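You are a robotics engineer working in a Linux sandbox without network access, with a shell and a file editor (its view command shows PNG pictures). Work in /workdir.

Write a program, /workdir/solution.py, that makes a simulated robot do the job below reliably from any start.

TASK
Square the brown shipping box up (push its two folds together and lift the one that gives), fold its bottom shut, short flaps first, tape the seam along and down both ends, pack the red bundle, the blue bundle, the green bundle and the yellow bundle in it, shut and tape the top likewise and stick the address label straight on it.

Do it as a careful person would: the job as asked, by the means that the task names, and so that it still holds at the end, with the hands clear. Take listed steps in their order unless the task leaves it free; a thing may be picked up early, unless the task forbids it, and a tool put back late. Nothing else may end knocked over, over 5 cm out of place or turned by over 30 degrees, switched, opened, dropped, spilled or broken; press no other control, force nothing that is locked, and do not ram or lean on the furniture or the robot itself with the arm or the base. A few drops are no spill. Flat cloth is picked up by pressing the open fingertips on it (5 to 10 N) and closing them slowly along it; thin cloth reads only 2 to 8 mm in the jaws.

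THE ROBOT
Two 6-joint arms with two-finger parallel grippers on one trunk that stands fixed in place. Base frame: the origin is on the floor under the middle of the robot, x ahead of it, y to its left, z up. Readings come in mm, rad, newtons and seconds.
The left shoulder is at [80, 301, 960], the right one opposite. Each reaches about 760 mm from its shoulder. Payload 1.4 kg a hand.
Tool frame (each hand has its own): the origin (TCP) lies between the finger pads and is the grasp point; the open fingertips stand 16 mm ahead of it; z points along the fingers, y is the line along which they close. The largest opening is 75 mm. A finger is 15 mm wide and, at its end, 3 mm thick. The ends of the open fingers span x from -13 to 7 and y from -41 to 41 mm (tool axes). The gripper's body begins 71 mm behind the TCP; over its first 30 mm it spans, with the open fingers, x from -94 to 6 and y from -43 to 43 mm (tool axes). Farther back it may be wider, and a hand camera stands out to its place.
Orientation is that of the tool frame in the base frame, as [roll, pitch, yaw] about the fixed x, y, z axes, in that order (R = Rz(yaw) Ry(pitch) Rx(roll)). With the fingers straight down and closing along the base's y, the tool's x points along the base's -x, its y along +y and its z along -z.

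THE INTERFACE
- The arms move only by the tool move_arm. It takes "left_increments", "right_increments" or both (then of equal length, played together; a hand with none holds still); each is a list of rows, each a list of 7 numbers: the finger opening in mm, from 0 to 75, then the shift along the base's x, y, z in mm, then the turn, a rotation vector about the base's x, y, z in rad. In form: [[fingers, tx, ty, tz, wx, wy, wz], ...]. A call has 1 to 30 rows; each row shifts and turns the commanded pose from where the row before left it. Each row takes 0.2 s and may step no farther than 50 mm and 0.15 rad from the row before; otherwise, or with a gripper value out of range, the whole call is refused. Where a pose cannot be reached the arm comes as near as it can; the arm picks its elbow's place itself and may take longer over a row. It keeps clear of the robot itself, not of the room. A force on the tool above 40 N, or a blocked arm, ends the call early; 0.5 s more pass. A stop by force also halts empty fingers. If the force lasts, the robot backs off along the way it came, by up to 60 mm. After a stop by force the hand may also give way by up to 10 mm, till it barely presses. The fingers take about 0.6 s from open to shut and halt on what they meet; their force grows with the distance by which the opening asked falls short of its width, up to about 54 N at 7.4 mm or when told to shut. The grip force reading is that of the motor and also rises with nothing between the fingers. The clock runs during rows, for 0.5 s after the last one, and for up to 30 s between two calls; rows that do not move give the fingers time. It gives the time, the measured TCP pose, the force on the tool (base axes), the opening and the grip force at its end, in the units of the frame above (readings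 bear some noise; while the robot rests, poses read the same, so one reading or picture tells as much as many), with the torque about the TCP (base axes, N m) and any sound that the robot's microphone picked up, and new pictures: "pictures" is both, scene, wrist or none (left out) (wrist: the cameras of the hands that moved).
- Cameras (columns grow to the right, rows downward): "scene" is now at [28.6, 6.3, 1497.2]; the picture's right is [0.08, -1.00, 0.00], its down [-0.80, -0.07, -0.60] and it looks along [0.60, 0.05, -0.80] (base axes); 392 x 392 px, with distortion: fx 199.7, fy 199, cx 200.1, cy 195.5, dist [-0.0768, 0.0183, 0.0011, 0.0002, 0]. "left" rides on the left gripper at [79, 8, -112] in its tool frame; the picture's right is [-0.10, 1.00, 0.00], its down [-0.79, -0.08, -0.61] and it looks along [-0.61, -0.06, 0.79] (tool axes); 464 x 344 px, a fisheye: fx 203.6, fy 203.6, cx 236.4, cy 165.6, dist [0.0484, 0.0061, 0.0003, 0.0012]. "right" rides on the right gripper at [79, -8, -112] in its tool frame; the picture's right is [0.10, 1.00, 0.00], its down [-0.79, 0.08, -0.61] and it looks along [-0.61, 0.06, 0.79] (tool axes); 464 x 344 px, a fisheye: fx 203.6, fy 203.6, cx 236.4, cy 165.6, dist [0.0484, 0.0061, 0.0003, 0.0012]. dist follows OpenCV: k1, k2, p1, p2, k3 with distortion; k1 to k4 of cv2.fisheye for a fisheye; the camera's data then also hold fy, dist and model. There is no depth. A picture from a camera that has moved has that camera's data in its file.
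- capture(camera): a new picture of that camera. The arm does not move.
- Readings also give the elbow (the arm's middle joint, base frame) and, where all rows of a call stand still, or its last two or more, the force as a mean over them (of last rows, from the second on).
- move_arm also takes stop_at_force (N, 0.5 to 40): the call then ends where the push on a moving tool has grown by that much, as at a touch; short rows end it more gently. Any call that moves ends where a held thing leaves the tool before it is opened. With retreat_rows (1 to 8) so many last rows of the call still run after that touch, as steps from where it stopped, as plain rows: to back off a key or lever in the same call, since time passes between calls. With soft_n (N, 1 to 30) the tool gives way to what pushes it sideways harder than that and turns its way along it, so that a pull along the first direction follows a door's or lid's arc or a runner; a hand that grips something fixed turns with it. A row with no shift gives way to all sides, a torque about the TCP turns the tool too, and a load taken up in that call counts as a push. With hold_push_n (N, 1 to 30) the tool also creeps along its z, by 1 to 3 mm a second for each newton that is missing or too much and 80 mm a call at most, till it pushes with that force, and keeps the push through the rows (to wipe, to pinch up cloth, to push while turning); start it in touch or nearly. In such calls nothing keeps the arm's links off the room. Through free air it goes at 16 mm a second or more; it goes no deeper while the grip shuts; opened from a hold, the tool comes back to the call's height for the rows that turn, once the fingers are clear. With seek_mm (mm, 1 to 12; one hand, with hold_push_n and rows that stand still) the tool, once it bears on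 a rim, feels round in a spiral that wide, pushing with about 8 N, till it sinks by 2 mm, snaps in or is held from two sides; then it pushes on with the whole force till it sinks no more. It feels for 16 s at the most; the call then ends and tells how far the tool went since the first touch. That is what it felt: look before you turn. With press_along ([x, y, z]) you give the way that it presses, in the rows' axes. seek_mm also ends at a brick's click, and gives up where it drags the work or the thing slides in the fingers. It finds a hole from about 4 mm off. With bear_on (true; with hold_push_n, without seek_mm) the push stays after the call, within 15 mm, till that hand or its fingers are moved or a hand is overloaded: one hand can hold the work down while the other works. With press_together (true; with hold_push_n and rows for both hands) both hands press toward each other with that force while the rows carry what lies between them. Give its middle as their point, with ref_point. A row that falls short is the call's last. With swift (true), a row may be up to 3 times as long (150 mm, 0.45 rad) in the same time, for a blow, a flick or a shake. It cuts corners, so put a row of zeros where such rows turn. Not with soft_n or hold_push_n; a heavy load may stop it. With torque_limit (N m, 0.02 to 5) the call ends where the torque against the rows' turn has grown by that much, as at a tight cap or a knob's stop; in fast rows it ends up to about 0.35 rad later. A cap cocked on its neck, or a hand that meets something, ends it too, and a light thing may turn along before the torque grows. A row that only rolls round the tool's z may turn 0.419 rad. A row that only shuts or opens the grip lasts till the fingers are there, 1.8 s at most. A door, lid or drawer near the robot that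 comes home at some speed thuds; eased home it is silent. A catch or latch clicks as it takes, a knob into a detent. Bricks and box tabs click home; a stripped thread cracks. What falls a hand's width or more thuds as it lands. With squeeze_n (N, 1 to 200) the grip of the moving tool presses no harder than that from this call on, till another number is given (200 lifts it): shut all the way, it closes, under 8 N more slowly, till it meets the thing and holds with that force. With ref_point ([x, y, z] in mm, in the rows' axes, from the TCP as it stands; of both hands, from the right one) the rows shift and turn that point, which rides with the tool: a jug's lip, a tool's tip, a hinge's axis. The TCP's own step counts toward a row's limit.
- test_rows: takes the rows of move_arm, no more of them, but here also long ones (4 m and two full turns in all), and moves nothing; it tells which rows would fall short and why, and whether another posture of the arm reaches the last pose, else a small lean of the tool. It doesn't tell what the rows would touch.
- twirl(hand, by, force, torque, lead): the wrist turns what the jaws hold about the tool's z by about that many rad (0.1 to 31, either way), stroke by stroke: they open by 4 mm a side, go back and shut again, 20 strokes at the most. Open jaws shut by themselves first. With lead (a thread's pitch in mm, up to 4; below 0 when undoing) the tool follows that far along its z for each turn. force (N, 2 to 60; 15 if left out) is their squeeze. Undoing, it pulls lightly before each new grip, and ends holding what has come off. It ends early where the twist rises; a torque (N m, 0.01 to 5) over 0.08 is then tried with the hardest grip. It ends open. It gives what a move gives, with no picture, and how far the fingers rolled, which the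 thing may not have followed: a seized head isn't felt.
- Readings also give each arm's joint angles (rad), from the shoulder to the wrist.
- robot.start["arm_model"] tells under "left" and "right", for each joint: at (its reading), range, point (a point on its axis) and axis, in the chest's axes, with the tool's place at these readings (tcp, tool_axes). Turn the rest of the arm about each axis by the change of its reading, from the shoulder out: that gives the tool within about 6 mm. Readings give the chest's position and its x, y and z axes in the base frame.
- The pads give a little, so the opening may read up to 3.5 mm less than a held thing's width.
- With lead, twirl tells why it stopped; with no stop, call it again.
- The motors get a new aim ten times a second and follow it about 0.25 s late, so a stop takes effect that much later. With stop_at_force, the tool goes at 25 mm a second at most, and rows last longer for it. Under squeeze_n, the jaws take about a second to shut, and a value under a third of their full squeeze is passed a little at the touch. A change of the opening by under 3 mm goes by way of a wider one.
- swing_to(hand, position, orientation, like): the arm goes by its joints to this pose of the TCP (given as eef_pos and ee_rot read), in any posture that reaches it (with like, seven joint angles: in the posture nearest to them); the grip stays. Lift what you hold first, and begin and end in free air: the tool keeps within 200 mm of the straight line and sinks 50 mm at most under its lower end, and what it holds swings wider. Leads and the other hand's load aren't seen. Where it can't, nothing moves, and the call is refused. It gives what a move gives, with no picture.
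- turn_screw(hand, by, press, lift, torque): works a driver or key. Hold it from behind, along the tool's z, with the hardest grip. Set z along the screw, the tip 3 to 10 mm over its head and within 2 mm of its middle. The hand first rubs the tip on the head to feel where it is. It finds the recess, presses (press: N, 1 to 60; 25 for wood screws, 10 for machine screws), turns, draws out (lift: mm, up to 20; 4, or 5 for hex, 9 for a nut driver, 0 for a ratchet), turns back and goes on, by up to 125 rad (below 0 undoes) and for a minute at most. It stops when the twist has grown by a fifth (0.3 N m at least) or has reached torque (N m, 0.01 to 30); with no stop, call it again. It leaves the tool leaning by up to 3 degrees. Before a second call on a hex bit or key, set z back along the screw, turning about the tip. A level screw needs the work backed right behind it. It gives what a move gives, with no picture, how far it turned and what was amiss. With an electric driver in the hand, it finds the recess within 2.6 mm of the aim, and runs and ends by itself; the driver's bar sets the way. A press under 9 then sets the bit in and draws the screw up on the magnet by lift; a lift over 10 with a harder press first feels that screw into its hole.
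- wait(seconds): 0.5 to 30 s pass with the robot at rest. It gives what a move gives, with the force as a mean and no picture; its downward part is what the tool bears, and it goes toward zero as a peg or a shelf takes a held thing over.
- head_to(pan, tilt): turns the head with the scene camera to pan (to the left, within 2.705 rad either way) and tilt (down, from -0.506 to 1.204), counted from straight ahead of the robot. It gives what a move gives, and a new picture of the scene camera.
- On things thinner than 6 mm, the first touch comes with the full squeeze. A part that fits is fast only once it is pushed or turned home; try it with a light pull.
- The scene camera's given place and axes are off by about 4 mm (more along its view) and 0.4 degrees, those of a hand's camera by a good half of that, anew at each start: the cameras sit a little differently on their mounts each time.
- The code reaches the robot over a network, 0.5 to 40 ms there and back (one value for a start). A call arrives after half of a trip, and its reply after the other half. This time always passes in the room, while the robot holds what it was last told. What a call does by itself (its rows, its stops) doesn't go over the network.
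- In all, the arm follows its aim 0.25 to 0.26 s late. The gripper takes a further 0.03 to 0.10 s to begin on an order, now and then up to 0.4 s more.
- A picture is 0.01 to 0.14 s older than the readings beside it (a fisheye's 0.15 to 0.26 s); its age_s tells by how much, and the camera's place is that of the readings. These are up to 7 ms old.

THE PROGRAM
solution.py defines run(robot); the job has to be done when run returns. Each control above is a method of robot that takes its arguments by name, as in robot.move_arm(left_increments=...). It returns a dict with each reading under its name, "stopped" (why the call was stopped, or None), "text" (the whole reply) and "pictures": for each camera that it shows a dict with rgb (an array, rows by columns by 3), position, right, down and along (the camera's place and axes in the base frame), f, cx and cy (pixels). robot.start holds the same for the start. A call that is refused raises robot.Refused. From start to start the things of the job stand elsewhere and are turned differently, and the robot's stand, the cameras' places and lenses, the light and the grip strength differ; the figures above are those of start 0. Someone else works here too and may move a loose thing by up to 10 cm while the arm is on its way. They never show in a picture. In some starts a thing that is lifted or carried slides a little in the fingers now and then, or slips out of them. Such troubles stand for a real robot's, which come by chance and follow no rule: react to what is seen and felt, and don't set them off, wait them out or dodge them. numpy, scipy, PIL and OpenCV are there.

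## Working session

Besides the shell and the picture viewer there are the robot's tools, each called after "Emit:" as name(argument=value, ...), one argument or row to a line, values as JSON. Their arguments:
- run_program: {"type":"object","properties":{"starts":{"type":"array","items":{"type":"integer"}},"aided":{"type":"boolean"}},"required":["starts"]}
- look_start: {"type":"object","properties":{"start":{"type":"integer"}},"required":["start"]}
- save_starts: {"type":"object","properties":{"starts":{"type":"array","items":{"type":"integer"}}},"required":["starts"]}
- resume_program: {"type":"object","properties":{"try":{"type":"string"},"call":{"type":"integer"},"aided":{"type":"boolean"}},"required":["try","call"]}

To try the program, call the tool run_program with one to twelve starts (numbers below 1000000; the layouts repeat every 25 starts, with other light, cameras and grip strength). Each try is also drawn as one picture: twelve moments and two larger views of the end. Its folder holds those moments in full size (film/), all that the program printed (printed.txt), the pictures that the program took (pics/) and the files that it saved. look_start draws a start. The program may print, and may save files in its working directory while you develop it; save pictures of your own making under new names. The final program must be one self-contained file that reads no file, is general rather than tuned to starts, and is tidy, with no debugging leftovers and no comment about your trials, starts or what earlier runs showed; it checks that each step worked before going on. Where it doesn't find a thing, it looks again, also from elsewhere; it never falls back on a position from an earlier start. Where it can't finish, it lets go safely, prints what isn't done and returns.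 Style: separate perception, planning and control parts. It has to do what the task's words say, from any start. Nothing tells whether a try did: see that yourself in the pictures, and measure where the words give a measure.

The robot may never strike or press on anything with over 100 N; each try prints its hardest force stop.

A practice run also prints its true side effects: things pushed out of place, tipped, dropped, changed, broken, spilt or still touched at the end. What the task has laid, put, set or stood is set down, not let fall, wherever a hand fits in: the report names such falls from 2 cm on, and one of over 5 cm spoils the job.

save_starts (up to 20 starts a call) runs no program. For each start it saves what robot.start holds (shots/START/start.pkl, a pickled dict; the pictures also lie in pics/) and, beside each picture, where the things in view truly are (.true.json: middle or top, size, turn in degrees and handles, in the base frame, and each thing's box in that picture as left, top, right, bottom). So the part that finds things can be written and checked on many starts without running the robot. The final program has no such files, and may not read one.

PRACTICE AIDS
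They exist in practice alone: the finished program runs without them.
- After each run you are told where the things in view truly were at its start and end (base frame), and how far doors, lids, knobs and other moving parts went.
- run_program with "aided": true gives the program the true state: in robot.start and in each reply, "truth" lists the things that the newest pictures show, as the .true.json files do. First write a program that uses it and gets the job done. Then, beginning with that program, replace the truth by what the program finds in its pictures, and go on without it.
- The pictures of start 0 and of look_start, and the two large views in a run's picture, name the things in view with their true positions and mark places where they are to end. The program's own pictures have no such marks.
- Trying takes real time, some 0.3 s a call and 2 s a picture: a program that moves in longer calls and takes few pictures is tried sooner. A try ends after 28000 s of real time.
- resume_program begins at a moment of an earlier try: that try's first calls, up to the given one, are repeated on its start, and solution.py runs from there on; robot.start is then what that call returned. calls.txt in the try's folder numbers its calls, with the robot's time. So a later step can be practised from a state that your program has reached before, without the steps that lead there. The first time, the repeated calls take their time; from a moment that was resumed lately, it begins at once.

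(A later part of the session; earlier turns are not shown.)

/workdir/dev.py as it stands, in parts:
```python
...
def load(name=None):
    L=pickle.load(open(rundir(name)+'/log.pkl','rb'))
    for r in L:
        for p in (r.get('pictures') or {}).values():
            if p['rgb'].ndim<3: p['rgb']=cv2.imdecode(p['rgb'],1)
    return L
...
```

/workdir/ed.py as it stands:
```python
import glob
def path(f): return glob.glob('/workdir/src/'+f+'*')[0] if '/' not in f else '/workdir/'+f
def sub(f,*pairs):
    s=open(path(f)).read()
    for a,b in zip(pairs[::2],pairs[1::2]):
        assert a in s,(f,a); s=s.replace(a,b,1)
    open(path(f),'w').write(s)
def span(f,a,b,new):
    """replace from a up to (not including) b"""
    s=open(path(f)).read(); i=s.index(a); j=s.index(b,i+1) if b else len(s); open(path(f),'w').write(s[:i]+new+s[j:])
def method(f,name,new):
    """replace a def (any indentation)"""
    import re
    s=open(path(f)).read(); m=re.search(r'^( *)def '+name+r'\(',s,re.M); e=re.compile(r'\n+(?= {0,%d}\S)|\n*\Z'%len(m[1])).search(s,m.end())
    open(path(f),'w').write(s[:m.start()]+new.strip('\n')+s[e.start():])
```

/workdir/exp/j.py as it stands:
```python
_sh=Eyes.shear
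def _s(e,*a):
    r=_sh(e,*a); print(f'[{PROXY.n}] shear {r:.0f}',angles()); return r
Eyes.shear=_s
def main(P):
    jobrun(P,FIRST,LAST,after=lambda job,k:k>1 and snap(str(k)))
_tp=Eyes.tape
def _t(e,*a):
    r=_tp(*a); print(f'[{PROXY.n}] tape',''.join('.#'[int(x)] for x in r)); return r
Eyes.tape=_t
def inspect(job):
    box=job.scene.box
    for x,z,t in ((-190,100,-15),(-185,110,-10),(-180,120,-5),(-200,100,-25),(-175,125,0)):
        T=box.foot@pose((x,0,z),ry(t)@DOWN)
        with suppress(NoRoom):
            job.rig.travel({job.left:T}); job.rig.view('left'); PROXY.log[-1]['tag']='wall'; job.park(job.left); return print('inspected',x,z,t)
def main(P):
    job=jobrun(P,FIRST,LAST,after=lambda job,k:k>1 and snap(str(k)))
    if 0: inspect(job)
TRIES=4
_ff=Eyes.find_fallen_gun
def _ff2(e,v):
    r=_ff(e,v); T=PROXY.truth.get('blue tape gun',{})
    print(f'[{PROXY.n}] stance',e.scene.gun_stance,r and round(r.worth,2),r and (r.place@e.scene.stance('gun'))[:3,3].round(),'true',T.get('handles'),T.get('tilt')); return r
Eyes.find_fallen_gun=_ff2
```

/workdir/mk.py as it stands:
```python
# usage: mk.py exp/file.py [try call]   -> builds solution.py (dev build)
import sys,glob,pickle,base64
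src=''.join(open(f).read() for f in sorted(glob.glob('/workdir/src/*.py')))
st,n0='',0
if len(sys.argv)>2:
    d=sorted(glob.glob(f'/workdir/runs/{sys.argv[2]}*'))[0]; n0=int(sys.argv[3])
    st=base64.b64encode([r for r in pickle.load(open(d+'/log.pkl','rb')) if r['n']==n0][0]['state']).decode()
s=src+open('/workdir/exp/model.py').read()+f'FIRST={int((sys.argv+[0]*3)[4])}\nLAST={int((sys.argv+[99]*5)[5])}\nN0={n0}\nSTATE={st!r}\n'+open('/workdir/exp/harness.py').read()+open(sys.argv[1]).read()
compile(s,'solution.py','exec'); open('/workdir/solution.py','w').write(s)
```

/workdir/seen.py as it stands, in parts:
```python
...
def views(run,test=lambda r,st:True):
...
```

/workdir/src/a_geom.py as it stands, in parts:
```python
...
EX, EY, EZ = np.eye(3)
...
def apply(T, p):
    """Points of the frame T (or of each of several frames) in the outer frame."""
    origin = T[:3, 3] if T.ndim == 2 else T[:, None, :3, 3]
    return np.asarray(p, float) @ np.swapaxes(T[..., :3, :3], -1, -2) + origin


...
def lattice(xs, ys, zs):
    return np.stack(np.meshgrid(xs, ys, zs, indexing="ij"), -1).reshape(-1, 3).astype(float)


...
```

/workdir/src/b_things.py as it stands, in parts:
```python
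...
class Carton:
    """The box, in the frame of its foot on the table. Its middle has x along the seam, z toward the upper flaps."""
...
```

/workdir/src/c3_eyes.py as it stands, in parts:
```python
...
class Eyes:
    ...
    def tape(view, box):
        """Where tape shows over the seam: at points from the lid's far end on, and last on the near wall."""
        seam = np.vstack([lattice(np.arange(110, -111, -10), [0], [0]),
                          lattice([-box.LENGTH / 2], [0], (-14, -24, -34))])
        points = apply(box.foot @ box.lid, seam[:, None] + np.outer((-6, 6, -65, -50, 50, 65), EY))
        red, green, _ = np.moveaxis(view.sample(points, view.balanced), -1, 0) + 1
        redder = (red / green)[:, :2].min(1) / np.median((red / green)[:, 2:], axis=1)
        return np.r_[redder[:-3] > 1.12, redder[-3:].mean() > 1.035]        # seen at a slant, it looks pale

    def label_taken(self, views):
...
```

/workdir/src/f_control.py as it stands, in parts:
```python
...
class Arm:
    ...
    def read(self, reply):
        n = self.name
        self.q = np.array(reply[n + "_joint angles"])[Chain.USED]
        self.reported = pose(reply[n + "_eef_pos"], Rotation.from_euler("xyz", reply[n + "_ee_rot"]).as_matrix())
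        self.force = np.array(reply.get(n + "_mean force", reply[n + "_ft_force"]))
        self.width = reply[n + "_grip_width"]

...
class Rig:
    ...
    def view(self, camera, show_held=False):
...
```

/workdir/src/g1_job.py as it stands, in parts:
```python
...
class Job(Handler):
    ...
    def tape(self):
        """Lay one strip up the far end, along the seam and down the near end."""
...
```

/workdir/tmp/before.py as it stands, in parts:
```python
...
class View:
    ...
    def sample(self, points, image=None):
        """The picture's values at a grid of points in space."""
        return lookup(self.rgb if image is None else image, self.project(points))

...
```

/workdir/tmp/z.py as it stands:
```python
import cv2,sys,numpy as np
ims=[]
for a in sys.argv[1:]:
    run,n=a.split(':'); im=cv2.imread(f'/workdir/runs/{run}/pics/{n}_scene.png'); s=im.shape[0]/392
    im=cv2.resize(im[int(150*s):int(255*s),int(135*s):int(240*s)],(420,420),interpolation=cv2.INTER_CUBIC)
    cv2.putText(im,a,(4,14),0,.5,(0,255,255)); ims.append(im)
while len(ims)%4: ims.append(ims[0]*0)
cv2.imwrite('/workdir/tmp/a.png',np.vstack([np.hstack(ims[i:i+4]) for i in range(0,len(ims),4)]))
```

View /workdir/tmp/a.png

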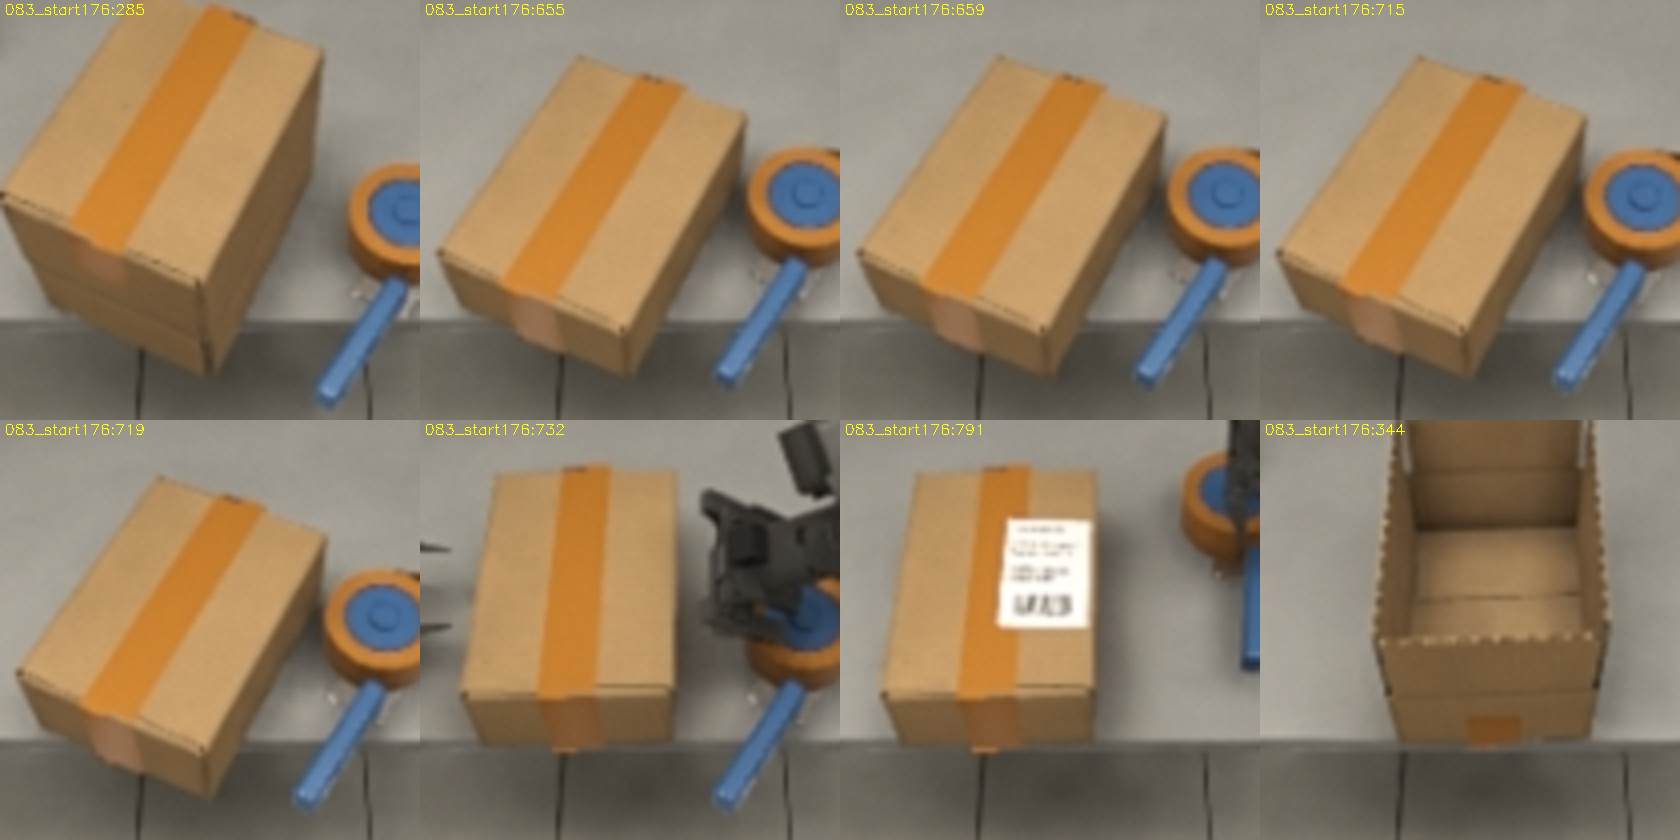

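```bash
cd /workdir && cat seen.py; cat wall.py; python3 tmp/z.py 083_start181:293 083_start181:602 083_start181:606 083_start181:666 083_start181:679 083_start181:739
```

```text
# head for scripts: views(run, test) yields (record, job, view, truth) for logged scene pictures
import sys; sys.path.insert(0,'/workdir')
from fake import *
def views(run,test=lambda r,st:True):
    L=load(run); job=Job(Fake())
    for p,r in zip(L,L[1:]):
        if 'scene' in r['pictures'] and p.get('state'):
            st=rich(pickle.loads(p['state']))
            if st['scene'].get('box') is None or not test(r,st): continue
            for a in job.arms: a.__dict__.update(st[a.name])
            job.scene.__dict__.update(st['scene']); job.__dict__.update(st['job']); job.eyes.__dict__.update(st.get('eyes',{}))
            v=View(r['pictures']['scene']); v.pose=v.nominal@st['head']
            for a in job.arms: v.hide(*a.outline(a.q))
            yield r,job,v,truths([r])
def true_foot(T):
    for a,b in(('box','back wall'),('left wall','right wall')):
        if a in T and b in T and 'box' in T: return pose((vec(*T[a]['centre'])+T[b]['centre'])/2,rz(T['box']['yaw']))
exec(open('/workdir/jb.py').read().replace("sys.argv=['x']","ARGV=sys.argv[1:]; sys.argv=['x']"))
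ims=[]
for d in sorted(glob.glob(f'/workdir/runs/{ARGV[0]}*')):
    run=d.split('/')[-1]; L=_load(run); w=[r for r in L if r.get('tag')=='wall']
    if not w: continue
    job,(v,)=views2(run,w[0]['n'],1); box=job.scene.box
    Y,Z=np.meshgrid(np.arange(110,-110,-.5),np.arange(130,-20,-.5))
    im=v.sample(apply(box.foot,np.dstack([Y*0-124,Y,Z]))).copy()
    for z in range(0,111,10): cv2.line(im,(0,(130-z)*2),(14 if z%50 else 30,(130-z)*2),(0,255,255))
    cv2.putText(im,run,(40,14),0,.5,(255,255,0)); ims.append(im)
save('a',grid(ims,4))
```

View /workdir/tmp/a.png

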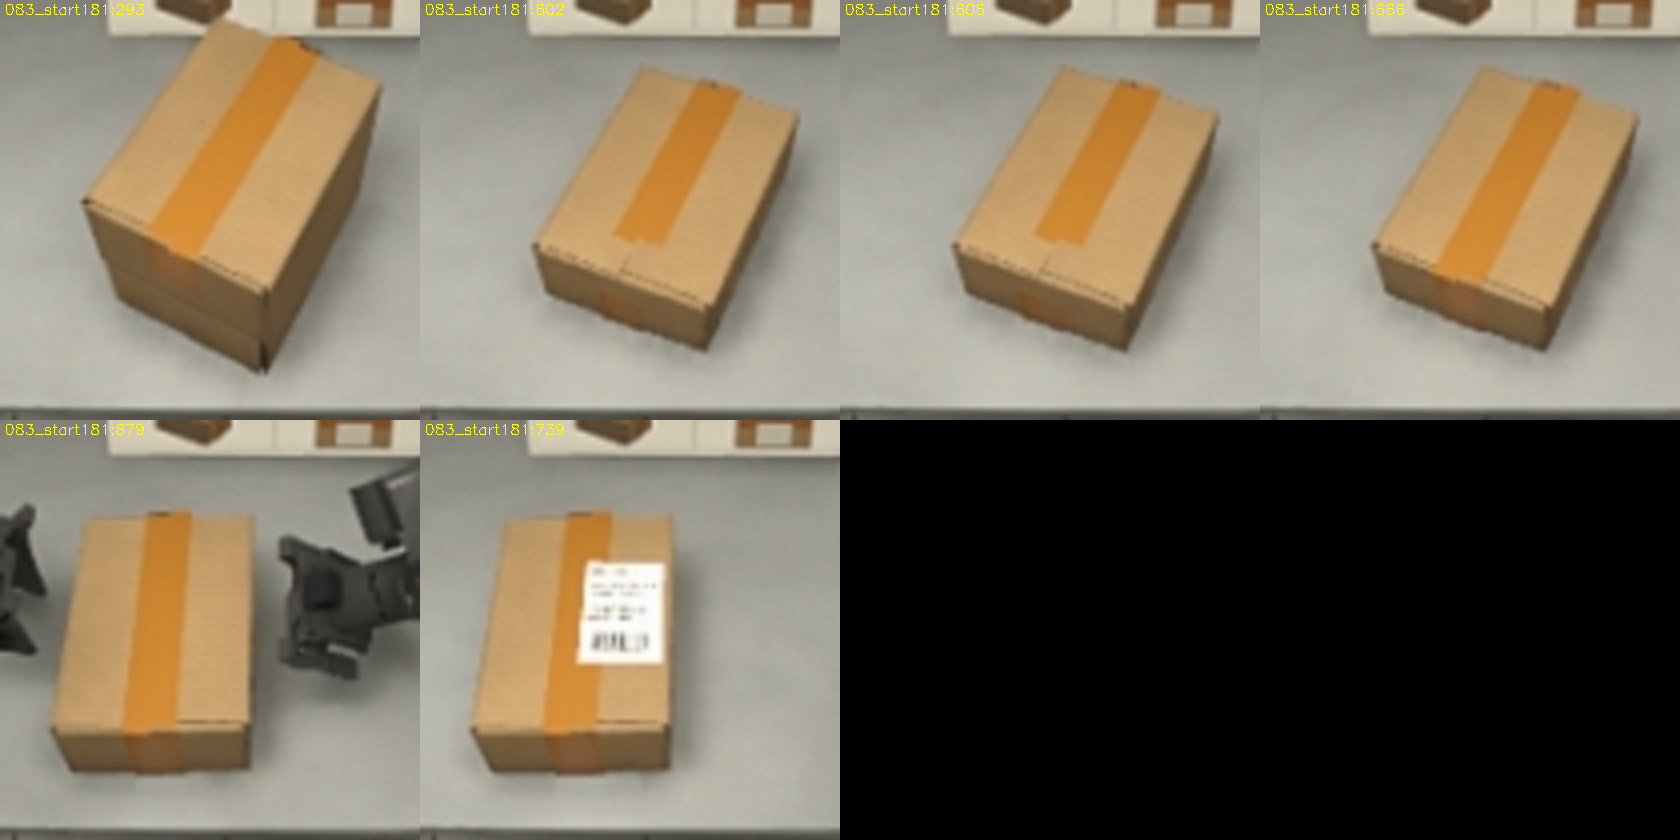

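```bash
cd /workdir && cat > tapes.py <<'E'
import sys; runs=sys.argv[1:]; sys.argv=['x']
exec(open('/workdir/seen.py').read())
def stat(view,box):
    seam=lattice([-box.LENGTH / 2], [0], (-14, -24, -34))
    points = apply(box.foot @ box.lid, seam[:, None] + np.outer((-6, 6, -65, -50, 50, 65), EY))
    c=view.sample(points, view.balanced)+1
    r=c[:,:2].mean((0,1))/np.median(c[:,2:],axis=1).mean(0)
    red,green=c[...,0],c[...,1]
    return ((red / green)[:, :2].min(1) / np.median((red / green)[:, 2:], axis=1)).mean(), r
if __name__=='__main__':
  for run in runs:
    L=load(run); prev={r['n']:p for p,r in zip(L,L[1:])}
    for r,job,v,T in views(run,lambda r,st:st['scene']['box'].upper==Carton.SHUT and 'scene' in prev[r['n']]['pictures'] and abs(st['scene']['box'].yaw+30)<15):
        t=job.eyes.tape(v,job.scene.box); a,b=stat(v,job.scene.box)
        print(run,r['n'],'lid %.2f'%t[:-1].mean(),'redder %.3f'%a,'ratio',b.round(2),job.scene.box.foot[:2,3].round())
E
python3 tapes.py $(ls runs | grep -E '^080') > tmp/t1.txt 2>&1 & python3 tapes.py $(ls runs | grep -E '^081') > tmp/t2.txt 2>&1; wait; cat tmp/t1.txt tmp/t2.txt | sort -k6 -n | awk '!s[$1 $4 int($2/100)]++' | head -60
```

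```text
080_start148 548 lid 0.00 redder 0.855 ratio [0.79 0.89 1.09] [439.  19.]
080_start141 538 lid 0.00 redder 0.866 ratio [0.83 0.91 1.09] [439.  22.]
081_start159 571 lid 0.00 redder 0.874 ratio [0.82 0.9  1.08] [440.  20.]
080_start145 536 lid 0.00 redder 0.875 ratio [0.82 0.89 1.02] [435.  18.]
081_start174 553 lid 0.00 redder 0.875 ratio [0.8  0.87 1.04] [439.  20.]
081_start153 542 lid 0.00 redder 0.881 ratio [0.76 0.82 0.94] [437.  19.]
081_start161 601 lid 0.00 redder 0.884 ratio [0.81 0.87 0.98] [437.  21.]
080_start149 609 lid 0.00 redder 0.893 ratio [0.88 0.94 1.06] [437.  21.]
080_start150 547 lid 0.00 redder 0.911 ratio [0.86 0.91 1.05] [440.  14.]
081_start174 224 lid 0.00 redder 0.911 ratio [0.85 0.9  1.  ] [439.  28.]
080_start142 536 lid 0.00 redder 0.913 ratio [0.84 0.9  1.04] [442.  22.]
081_start160 542 lid 0.00 redder 0.913 ratio [0.87 0.91 1.  ] [438.  19.]
080_start143 584 lid 0.00 redder 0.920 ratio [0.88 0.93 1.04] [438.  20.]
080_start144 549 lid 0.00 redder 0.920 ratio [0.84 0.89 1.02] [438.  20.]
080_start142 224 lid 0.00 redder 0.921 ratio [0.86 0.91 1.03] [443.  20.]
081_start170 520 lid 0.00 redder 0.925 ratio [0.82 0.84 0.92] [439.  19.]
081_start157 502 lid 0.00 redder 0.931 ratio [0.86 0.88 1.01] [436.  16.]
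081_start158 559 lid 0.00 redder 0.941 ratio [0.9  0.93 0.97] [438.  16.]
080_start146 651 lid 0.00 redder 0.947 ratio [0.9  0.92 1.  ] [462.  24.]
080_start148 205 lid 0.00 redder 0.953 ratio [0.91 0.93 0.99] [446.  22.]
081_start156 551 lid 0.00 redder 0.961 ratio [0.9  0.92 0.98] [439.  14.]
081_start153 209 lid 0.00 redder 0.964 ratio [0.99 1.01 1.05] [440.  21.]
080_start143 250 lid 0.00 redder 0.969 ratio [0.94 0.96 0.97] [443.  22.]
080_start152 559 lid 0.00 redder 0.969 ratio [0.85 0.86 0.9 ] [439.  13.]
081_start154 603 lid 0.00 redder 0.970 ratio [0.92 0.93 0.94] [462.  26.]
080_start147 564 lid 0.00 redder 0.971 ratio [0.95 0.96 1.02] [440.  19.]
080_start141 204 lid 0.00 redder 0.972 ratio [0.91 0.94 0.96] [449.  25.]
081_start153 163 lid 0.00 redder 0.972 ratio [1.13 1.16 1.14] [443.  15.]
081_start158 249 lid 0.00 redder 0.973 ratio [0.9  0.92 0.93] [442.  13.]
081_start160 208 lid 0.00 redder 0.974 ratio [0.95 0.96 0.99] [439.  24.]
080_start140 536 lid 0.00 redder 0.975 ratio [0.88 0.88 0.93] [443.  26.]
080_start152 258 lid 0.00 redder 0.980 ratio [0.87 0.89 0.93] [436.  23.]
081_start157 214 lid 0.00 redder 0.981 ratio [0.87 0.87 0.92] [444.  22.]
080_start149 227 lid 0.00 redder 0.982 ratio [0.96 0.96 0.99] [443.  20.]
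081_start170 194 lid 0.00 redder 0.982 ratio [1.07 1.08 1.06] [444.  17.]
081_start170 218 lid 0.00 redder 0.982 ratio [0.85 0.86 0.85] [441.  22.]
080_start146 237 lid 0.00 redder 0.983 ratio [0.94 0.94 0.94] [459.  23.]
081_start154 183 lid 0.00 redder 0.983 ratio [1.05 1.06 1.04] [467.   7.]
080_start140 233 lid 0.00 redder 0.985 ratio [0.76 0.76 0.77] [443.  23.]
081_start156 254 lid 0.00 redder 0.986 ratio [0.93 0.93 0.94] [439.  17.]
081_start161 244 lid 0.00 redder 0.986 ratio [0.84 0.85 0.84] [445.  19.]
080_start146 187 lid 0.00 redder 0.988 ratio [1.06 1.07 1.05] [462.  20.]
080_start150 218 lid 0.00 redder 0.988 ratio [0.82 0.81 0.84] [439.  21.]
080_start141 180 lid 0.00 redder 0.989 ratio [1.11 1.11 1.1 ] [452.  18.]
081_start159 201 lid 0.00 redder 0.991 ratio [0.9  0.9  0.92] [443.  16.]
080_start147 234 lid 0.00 redder 0.992 ratio [0.99 1.   1.02] [442.  21.]
081_start155 264 lid 0.00 redder 0.994 ratio [0.93 0.93 0.94] [440.  21.]
081_start159 179 lid 0.00 redder 0.994 ratio [1.07 1.08 1.06] [445.  12.]
081_start154 223 lid 0.00 redder 0.996 ratio [0.9  0.9  0.88] [464.  13.]
080_start144 198 lid 0.00 redder 0.998 ratio [0.93 0.93 0.93] [438.  22.]
080_start145 221 lid 0.00 redder 0.998 ratio [0.86 0.85 0.86] [440.  15.]
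080_start150 193 lid 0.00 redder 0.998 ratio [1.14 1.15 1.16] [441.  15.]
081_start155 584 lid 0.00 redder 0.998 ratio [0.98 0.97 0.98] [431.  13.]
081_start170 499 lid 0.00 redder 0.998 ratio [1.03 1.03 1.  ] [441.  16.]
081_start154 560 lid 0.00 redder 0.999 ratio [1.01 1.01 1.  ] [463.  24.]
081_start160 185 lid 0.00 redder 0.999 ratio [1.05 1.04 1.03] [441.  20.]
081_start157 193 lid 0.00 redder 1.000 ratio [1.05 1.04 1.03] [443.  17.]
081_start157 478 lid 0.00 redder 1.000 ratio [1.02 1.01 0.98] [440.  12.]
081_start161 579 lid 0.00 redder 1.000 ratio [1.02 1.02 1.01] [439.  17.]
080_start145 197 lid 0.00 redder 1.001 ratio [1.06 1.06 1.06] [439.  10.]
```

```bash
cd /workdir && cat tmp/t1.txt tmp/t2.txt | grep -v "lid 0.0" | sort -k6 -n | awk '!s[$1 $4 int($2/100)]++' | head -12; echo; cat tmp/t1.txt tmp/t2.txt | grep "lid 0.0" | sort -k6 -n | tail -5; python3 - <<'E'
import cv2,numpy as np
for run,n,pts in(('083_start176','655',[(535-420,318),(478-420,296),(592-420,338)]),('083_start181','602',[(620-420,289),(570-420,275),(675-420,308)])):
    im=cv2.imread(f'/workdir/runs/{run}/pics/{n}_scene.png')[...,::-1]; s=im.shape[0]/392
    im=cv2.resize(im[int(150*s):int(255*s),int(135*s):int(240*s)],(420,420),interpolation=cv2.INTER_CUBIC).astype(float)
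    c=[im[y-4:y+5,x-6:x+7].mean((0,1)) for x,y in pts]; print(np.round(c),(c[0]/(c[1]+c[2])*2).round(2))
E
```

```text
081_start159 604 lid 1.00 redder 1.051 ratio [1.17 1.08 1.08] [439.  20.]
080_start146 688 lid 1.00 redder 1.056 ratio [1.16 1.07 1.02] [462.  24.]
080_start144 581 lid 1.00 redder 1.062 ratio [1.17 1.07 1.02] [438.  18.]
080_start148 583 lid 1.00 redder 1.071 ratio [1.16 1.07 1.03] [439.  17.]
080_start141 575 lid 1.00 redder 1.074 ratio [1.16 1.07 1.02] [439.  20.]
081_start161 635 lid 1.00 redder 1.074 ratio [1.16 1.05 1.01] [437.  19.]
080_start152 597 lid 1.00 redder 1.076 ratio [1.14 1.04 0.97] [438.  11.]
081_start154 640 lid 1.00 redder 1.080 ratio [1.16 1.06 1.03] [462.  24.]
080_start150 584 lid 1.00 redder 1.084 ratio [1.18 1.08 1.01] [441.  12.]
080_start149 645 lid 1.00 redder 1.087 ratio [1.14 1.02 0.9 ] [439.  20.]
080_start143 617 lid 1.00 redder 1.096 ratio [1.16 1.04 0.96] [438.  18.]
081_start158 594 lid 1.00 redder 1.098 ratio [1.15 1.02 0.93] [439.  15.]

081_start156 530 lid 0.00 redder 1.007 ratio [1.02 1.   1.01] [440.  10.]
080_start142 513 lid 0.00 redder 1.008 ratio [1.01 1.   0.95] [442.  20.]
080_start146 629 lid 0.00 redder 1.013 ratio [1.   0.98 0.97] [463.  22.]
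081_start153 518 lid 0.00 redder 1.018 ratio [1.   0.98 0.94] [439.  17.]
080_start141 517 lid 0.00 redder 1.020 ratio [1.01 0.99 0.98] [440.  20.]
[[147. 111.  80.]
 [117.  89.  59.]
 [116.  90.  59.]] [1.26 1.24 1.36]
[[120.  94.  60.]
 [116.  91.  60.]
 [117.  92.  60.]] [1.03 1.02 1.  ]
```

```bash
cd /workdir && python3 - <<'E'
exec(open('ed.py').read())
sub('c3','''        redder = (red / green)[:, :2].min(1) / np.median((red / green)[:, 2:], axis=1)
        return np.r_[redder[:-3] > 1.12, redder[-3:].mean() > 1.035]        # seen at a slant, it looks pale
''','''        redder, brighter = (c[:, :2].min(1) / np.median(c[:, 2:], axis=1) for c in (red / green, red))
        return np.r_[redder[:-3], (redder * brighter)[-3:].mean()] > 1.12       # seen at a slant, it shines pale
''')
s=open('tapes.py').read().replace("return ((red / green)[:, :2].min(1) / np.median((red / green)[:, 2:], axis=1)).mean(), r","a,b=(c[:, :2].min(1) / np.median(c[:, 2:], axis=1) for c in (red / green, red)); return (a*b).mean(), r")
open('tapes.py','w').write(s)
E
python3 tapes.py $(ls runs | grep -E '^0(80|78)') > tmp/t1.txt 2>&1 & python3 tapes.py $(ls runs | grep -E '^0(81|79)') > tmp/t2.txt 2>&1; wait
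cat tmp/t1.txt tmp/t2.txt | grep -v "lid 0.0" | sort -k6 -n | awk '!s[$1 $4 int($2/100)]++' | head -8; echo; cat tmp/t1.txt tmp/t2.txt | grep "lid 0.0" | sort -k6 -n | tail -8; grep -n -B6 -A6 swing_to runs/083_start177/calls.txt | head -60
```

```text
080_start142 574 lid 1.00 redder 1.176 ratio [1.09 0.97 0.85] [442.  20.]
078_start49 556 lid 1.00 redder 1.179 ratio [1.07 0.94 0.78] [444.  22.]
079_start110 594 lid 1.00 redder 1.186 ratio [1.14 1.02 0.93] [438.  16.]
080_start152 596 lid 1.00 redder 1.187 ratio [1.12 1.   0.89] [441.  11.]
079_start47 600 lid 1.00 redder 1.190 ratio [1.17 1.08 1.04] [440.  20.]
079_start38 568 lid 1.00 redder 1.191 ratio [1.13 1.01 0.91] [444.  17.]
081_start156 583 lid 1.00 redder 1.192 ratio [1.1  0.97 0.84] [438.  12.]
081_start153 580 lid 1.00 redder 1.193 ratio [1.1  0.97 0.85] [437.  18.]

079_start110 189 lid 0.00 redder 1.088 ratio [1.11 1.12 1.11] [443.  20.]
079_start58 264 lid 0.00 redder 1.090 ratio [1.1  1.11 1.09] [444.  12.]
081_start153 163 lid 0.00 redder 1.091 ratio [1.13 1.16 1.14] [443.  15.]
079_start51 576 lid 0.00 redder 1.093 ratio [1.1  1.1  1.07] [442.  68.]
078_start47 225 lid 0.00 redder 1.095 ratio [1.13 1.13 1.14] [443.  18.]
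079_start47 217 lid 0.00 redder 1.098 ratio [1.11 1.12 1.11] [444.  14.]
079_start45 198 lid 0.00 redder 1.105 ratio [1.13 1.14 1.13] [451.   9.]
080_start150 193 lid 0.00 redder 1.118 ratio [1.14 1.15 1.16] [441.  15.]
42-42 66.7 s move_arm
43-43 68.8 s move_arm
44-44 72.6 s move_arm
45-45 74.6 s move_arm
46-46 76.3 s move_arm
47-47 78.1 s move_arm
48:48 94.0 s swing_to
49:49 94.8 s swing_to
50-50 99.4 s move_arm
51-51 100.5 s move_arm
52-52 101.7 s move_arm
53-53 104.2 s move_arm
54-54 105.1 s move_arm
55-55 106.4 s move_arm
```

```bash
cd /workdir && sed -n 33,85p runs/083_start177/calls.txt | tr '\n' ';'; echo; ls runs/083_start177/pics | grep png | sed -n 17,45p | tr '\n' ' '; python3 - <<'E'
import cv2,glob,numpy as np
fs=sorted(glob.glob('/workdir/runs/083_start177/pics/*.png'))[19:35]
ims=[]
for f in fs:
    im=cv2.imread(f)
    if im.shape[0]==im.shape[1]:
        s=im.shape[0]/392; im=cv2.resize(im[int(120*s):int(270*s),int(140*s):int(342*s)],(400,296),interpolation=cv2.INTER_CUBIC)
    else: im=cv2.resize(im[::-1,::-1].copy(),(400,296))
    cv2.putText(im,f.split('/')[-1],(4,14),0,.5,(0,255,255)); ims.append(im)
cv2.imwrite('/workdir/tmp/a.png',np.vstack([np.hstack(ims[i:i+4]) for i in range(0,len(ims),4)]))
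E
```

```text
33 49.2 s capture;34 49.5 s capture;35 56.5 s move_arm;36 56.5 s capture;37 57.5 s wait;38 57.5 s capture;39 62.5 s move_arm;40 63.3 s move_arm;41 65.0 s move_arm;42 66.7 s move_arm;43 68.8 s move_arm;44 72.6 s move_arm;45 74.6 s move_arm;46 76.3 s move_arm;47 78.1 s move_arm;48 94.0 s swing_to;49 94.8 s swing_to;50 99.4 s move_arm;51 100.5 s move_arm;52 101.7 s move_arm;53 104.2 s move_arm;54 105.1 s move_arm;55 106.4 s move_arm;56 107.7 s move_arm;57 111.1 s move_arm;58 111.1 s capture;59 111.7 s capture;60 111.9 s capture;61 119.6 s move_arm;62 119.6 s capture;63 120.6 s wait;64 120.6 s capture;65 126.5 s move_arm;66 127.2 s move_arm;67 127.9 s move_arm;68 129.6 s move_arm;69 130.4 s move_arm;70 131.2 s move_arm;71 132.9 s move_arm;72 134.4 s move_arm;73 135.9 s move_arm;74 139.3 s move_arm;75 139.3 s capture;76 140.0 s capture;77 140.5 s capture;78 148.9 s move_arm;79 148.9 s capture;80 150.0 s wait;81 150.0 s capture;82 155.5 s move_arm;83 156.3 s move_arm;84 157.0 s move_arm;85 158.9 s move_arm;
032_right.png 035_scene.png 036_scene.png 038_scene.png 039_scene.png 042_scene.png 044_right.png 071_scene.png 072_scene.png 073_scene.png 076_scene.png 078_right.png 091_scene.png 092_scene.png 093_scene.png 096_scene.png 098_right.png 118_scene.png 119_scene.png 121_scene.png 123_left.png 128_left.png 139_scene.png 140_scene.png 142_scene.png 144_left.png 149_left.png 159_scene.png 160_scene.png 
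```

View /workdir/tmp/a.png

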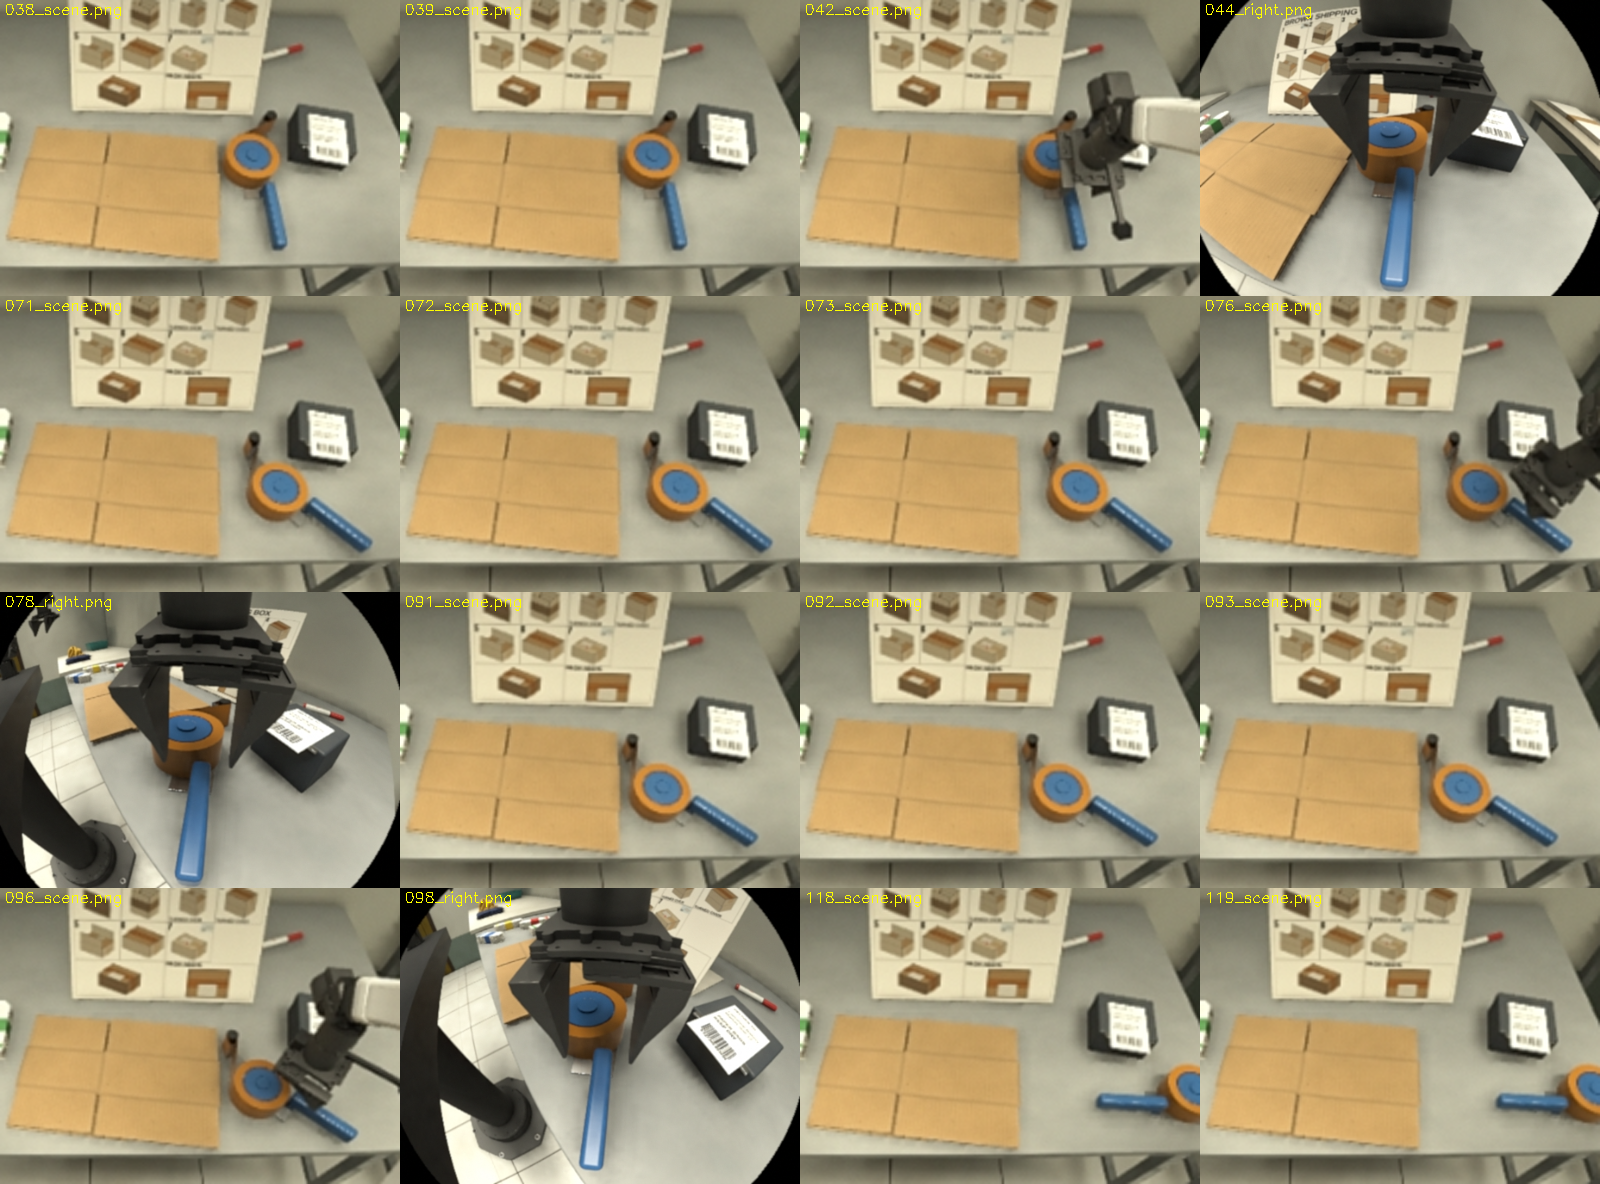

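```bash
cd /workdir; python3 mk.py exp/j.py
```

```text
(no output)
```

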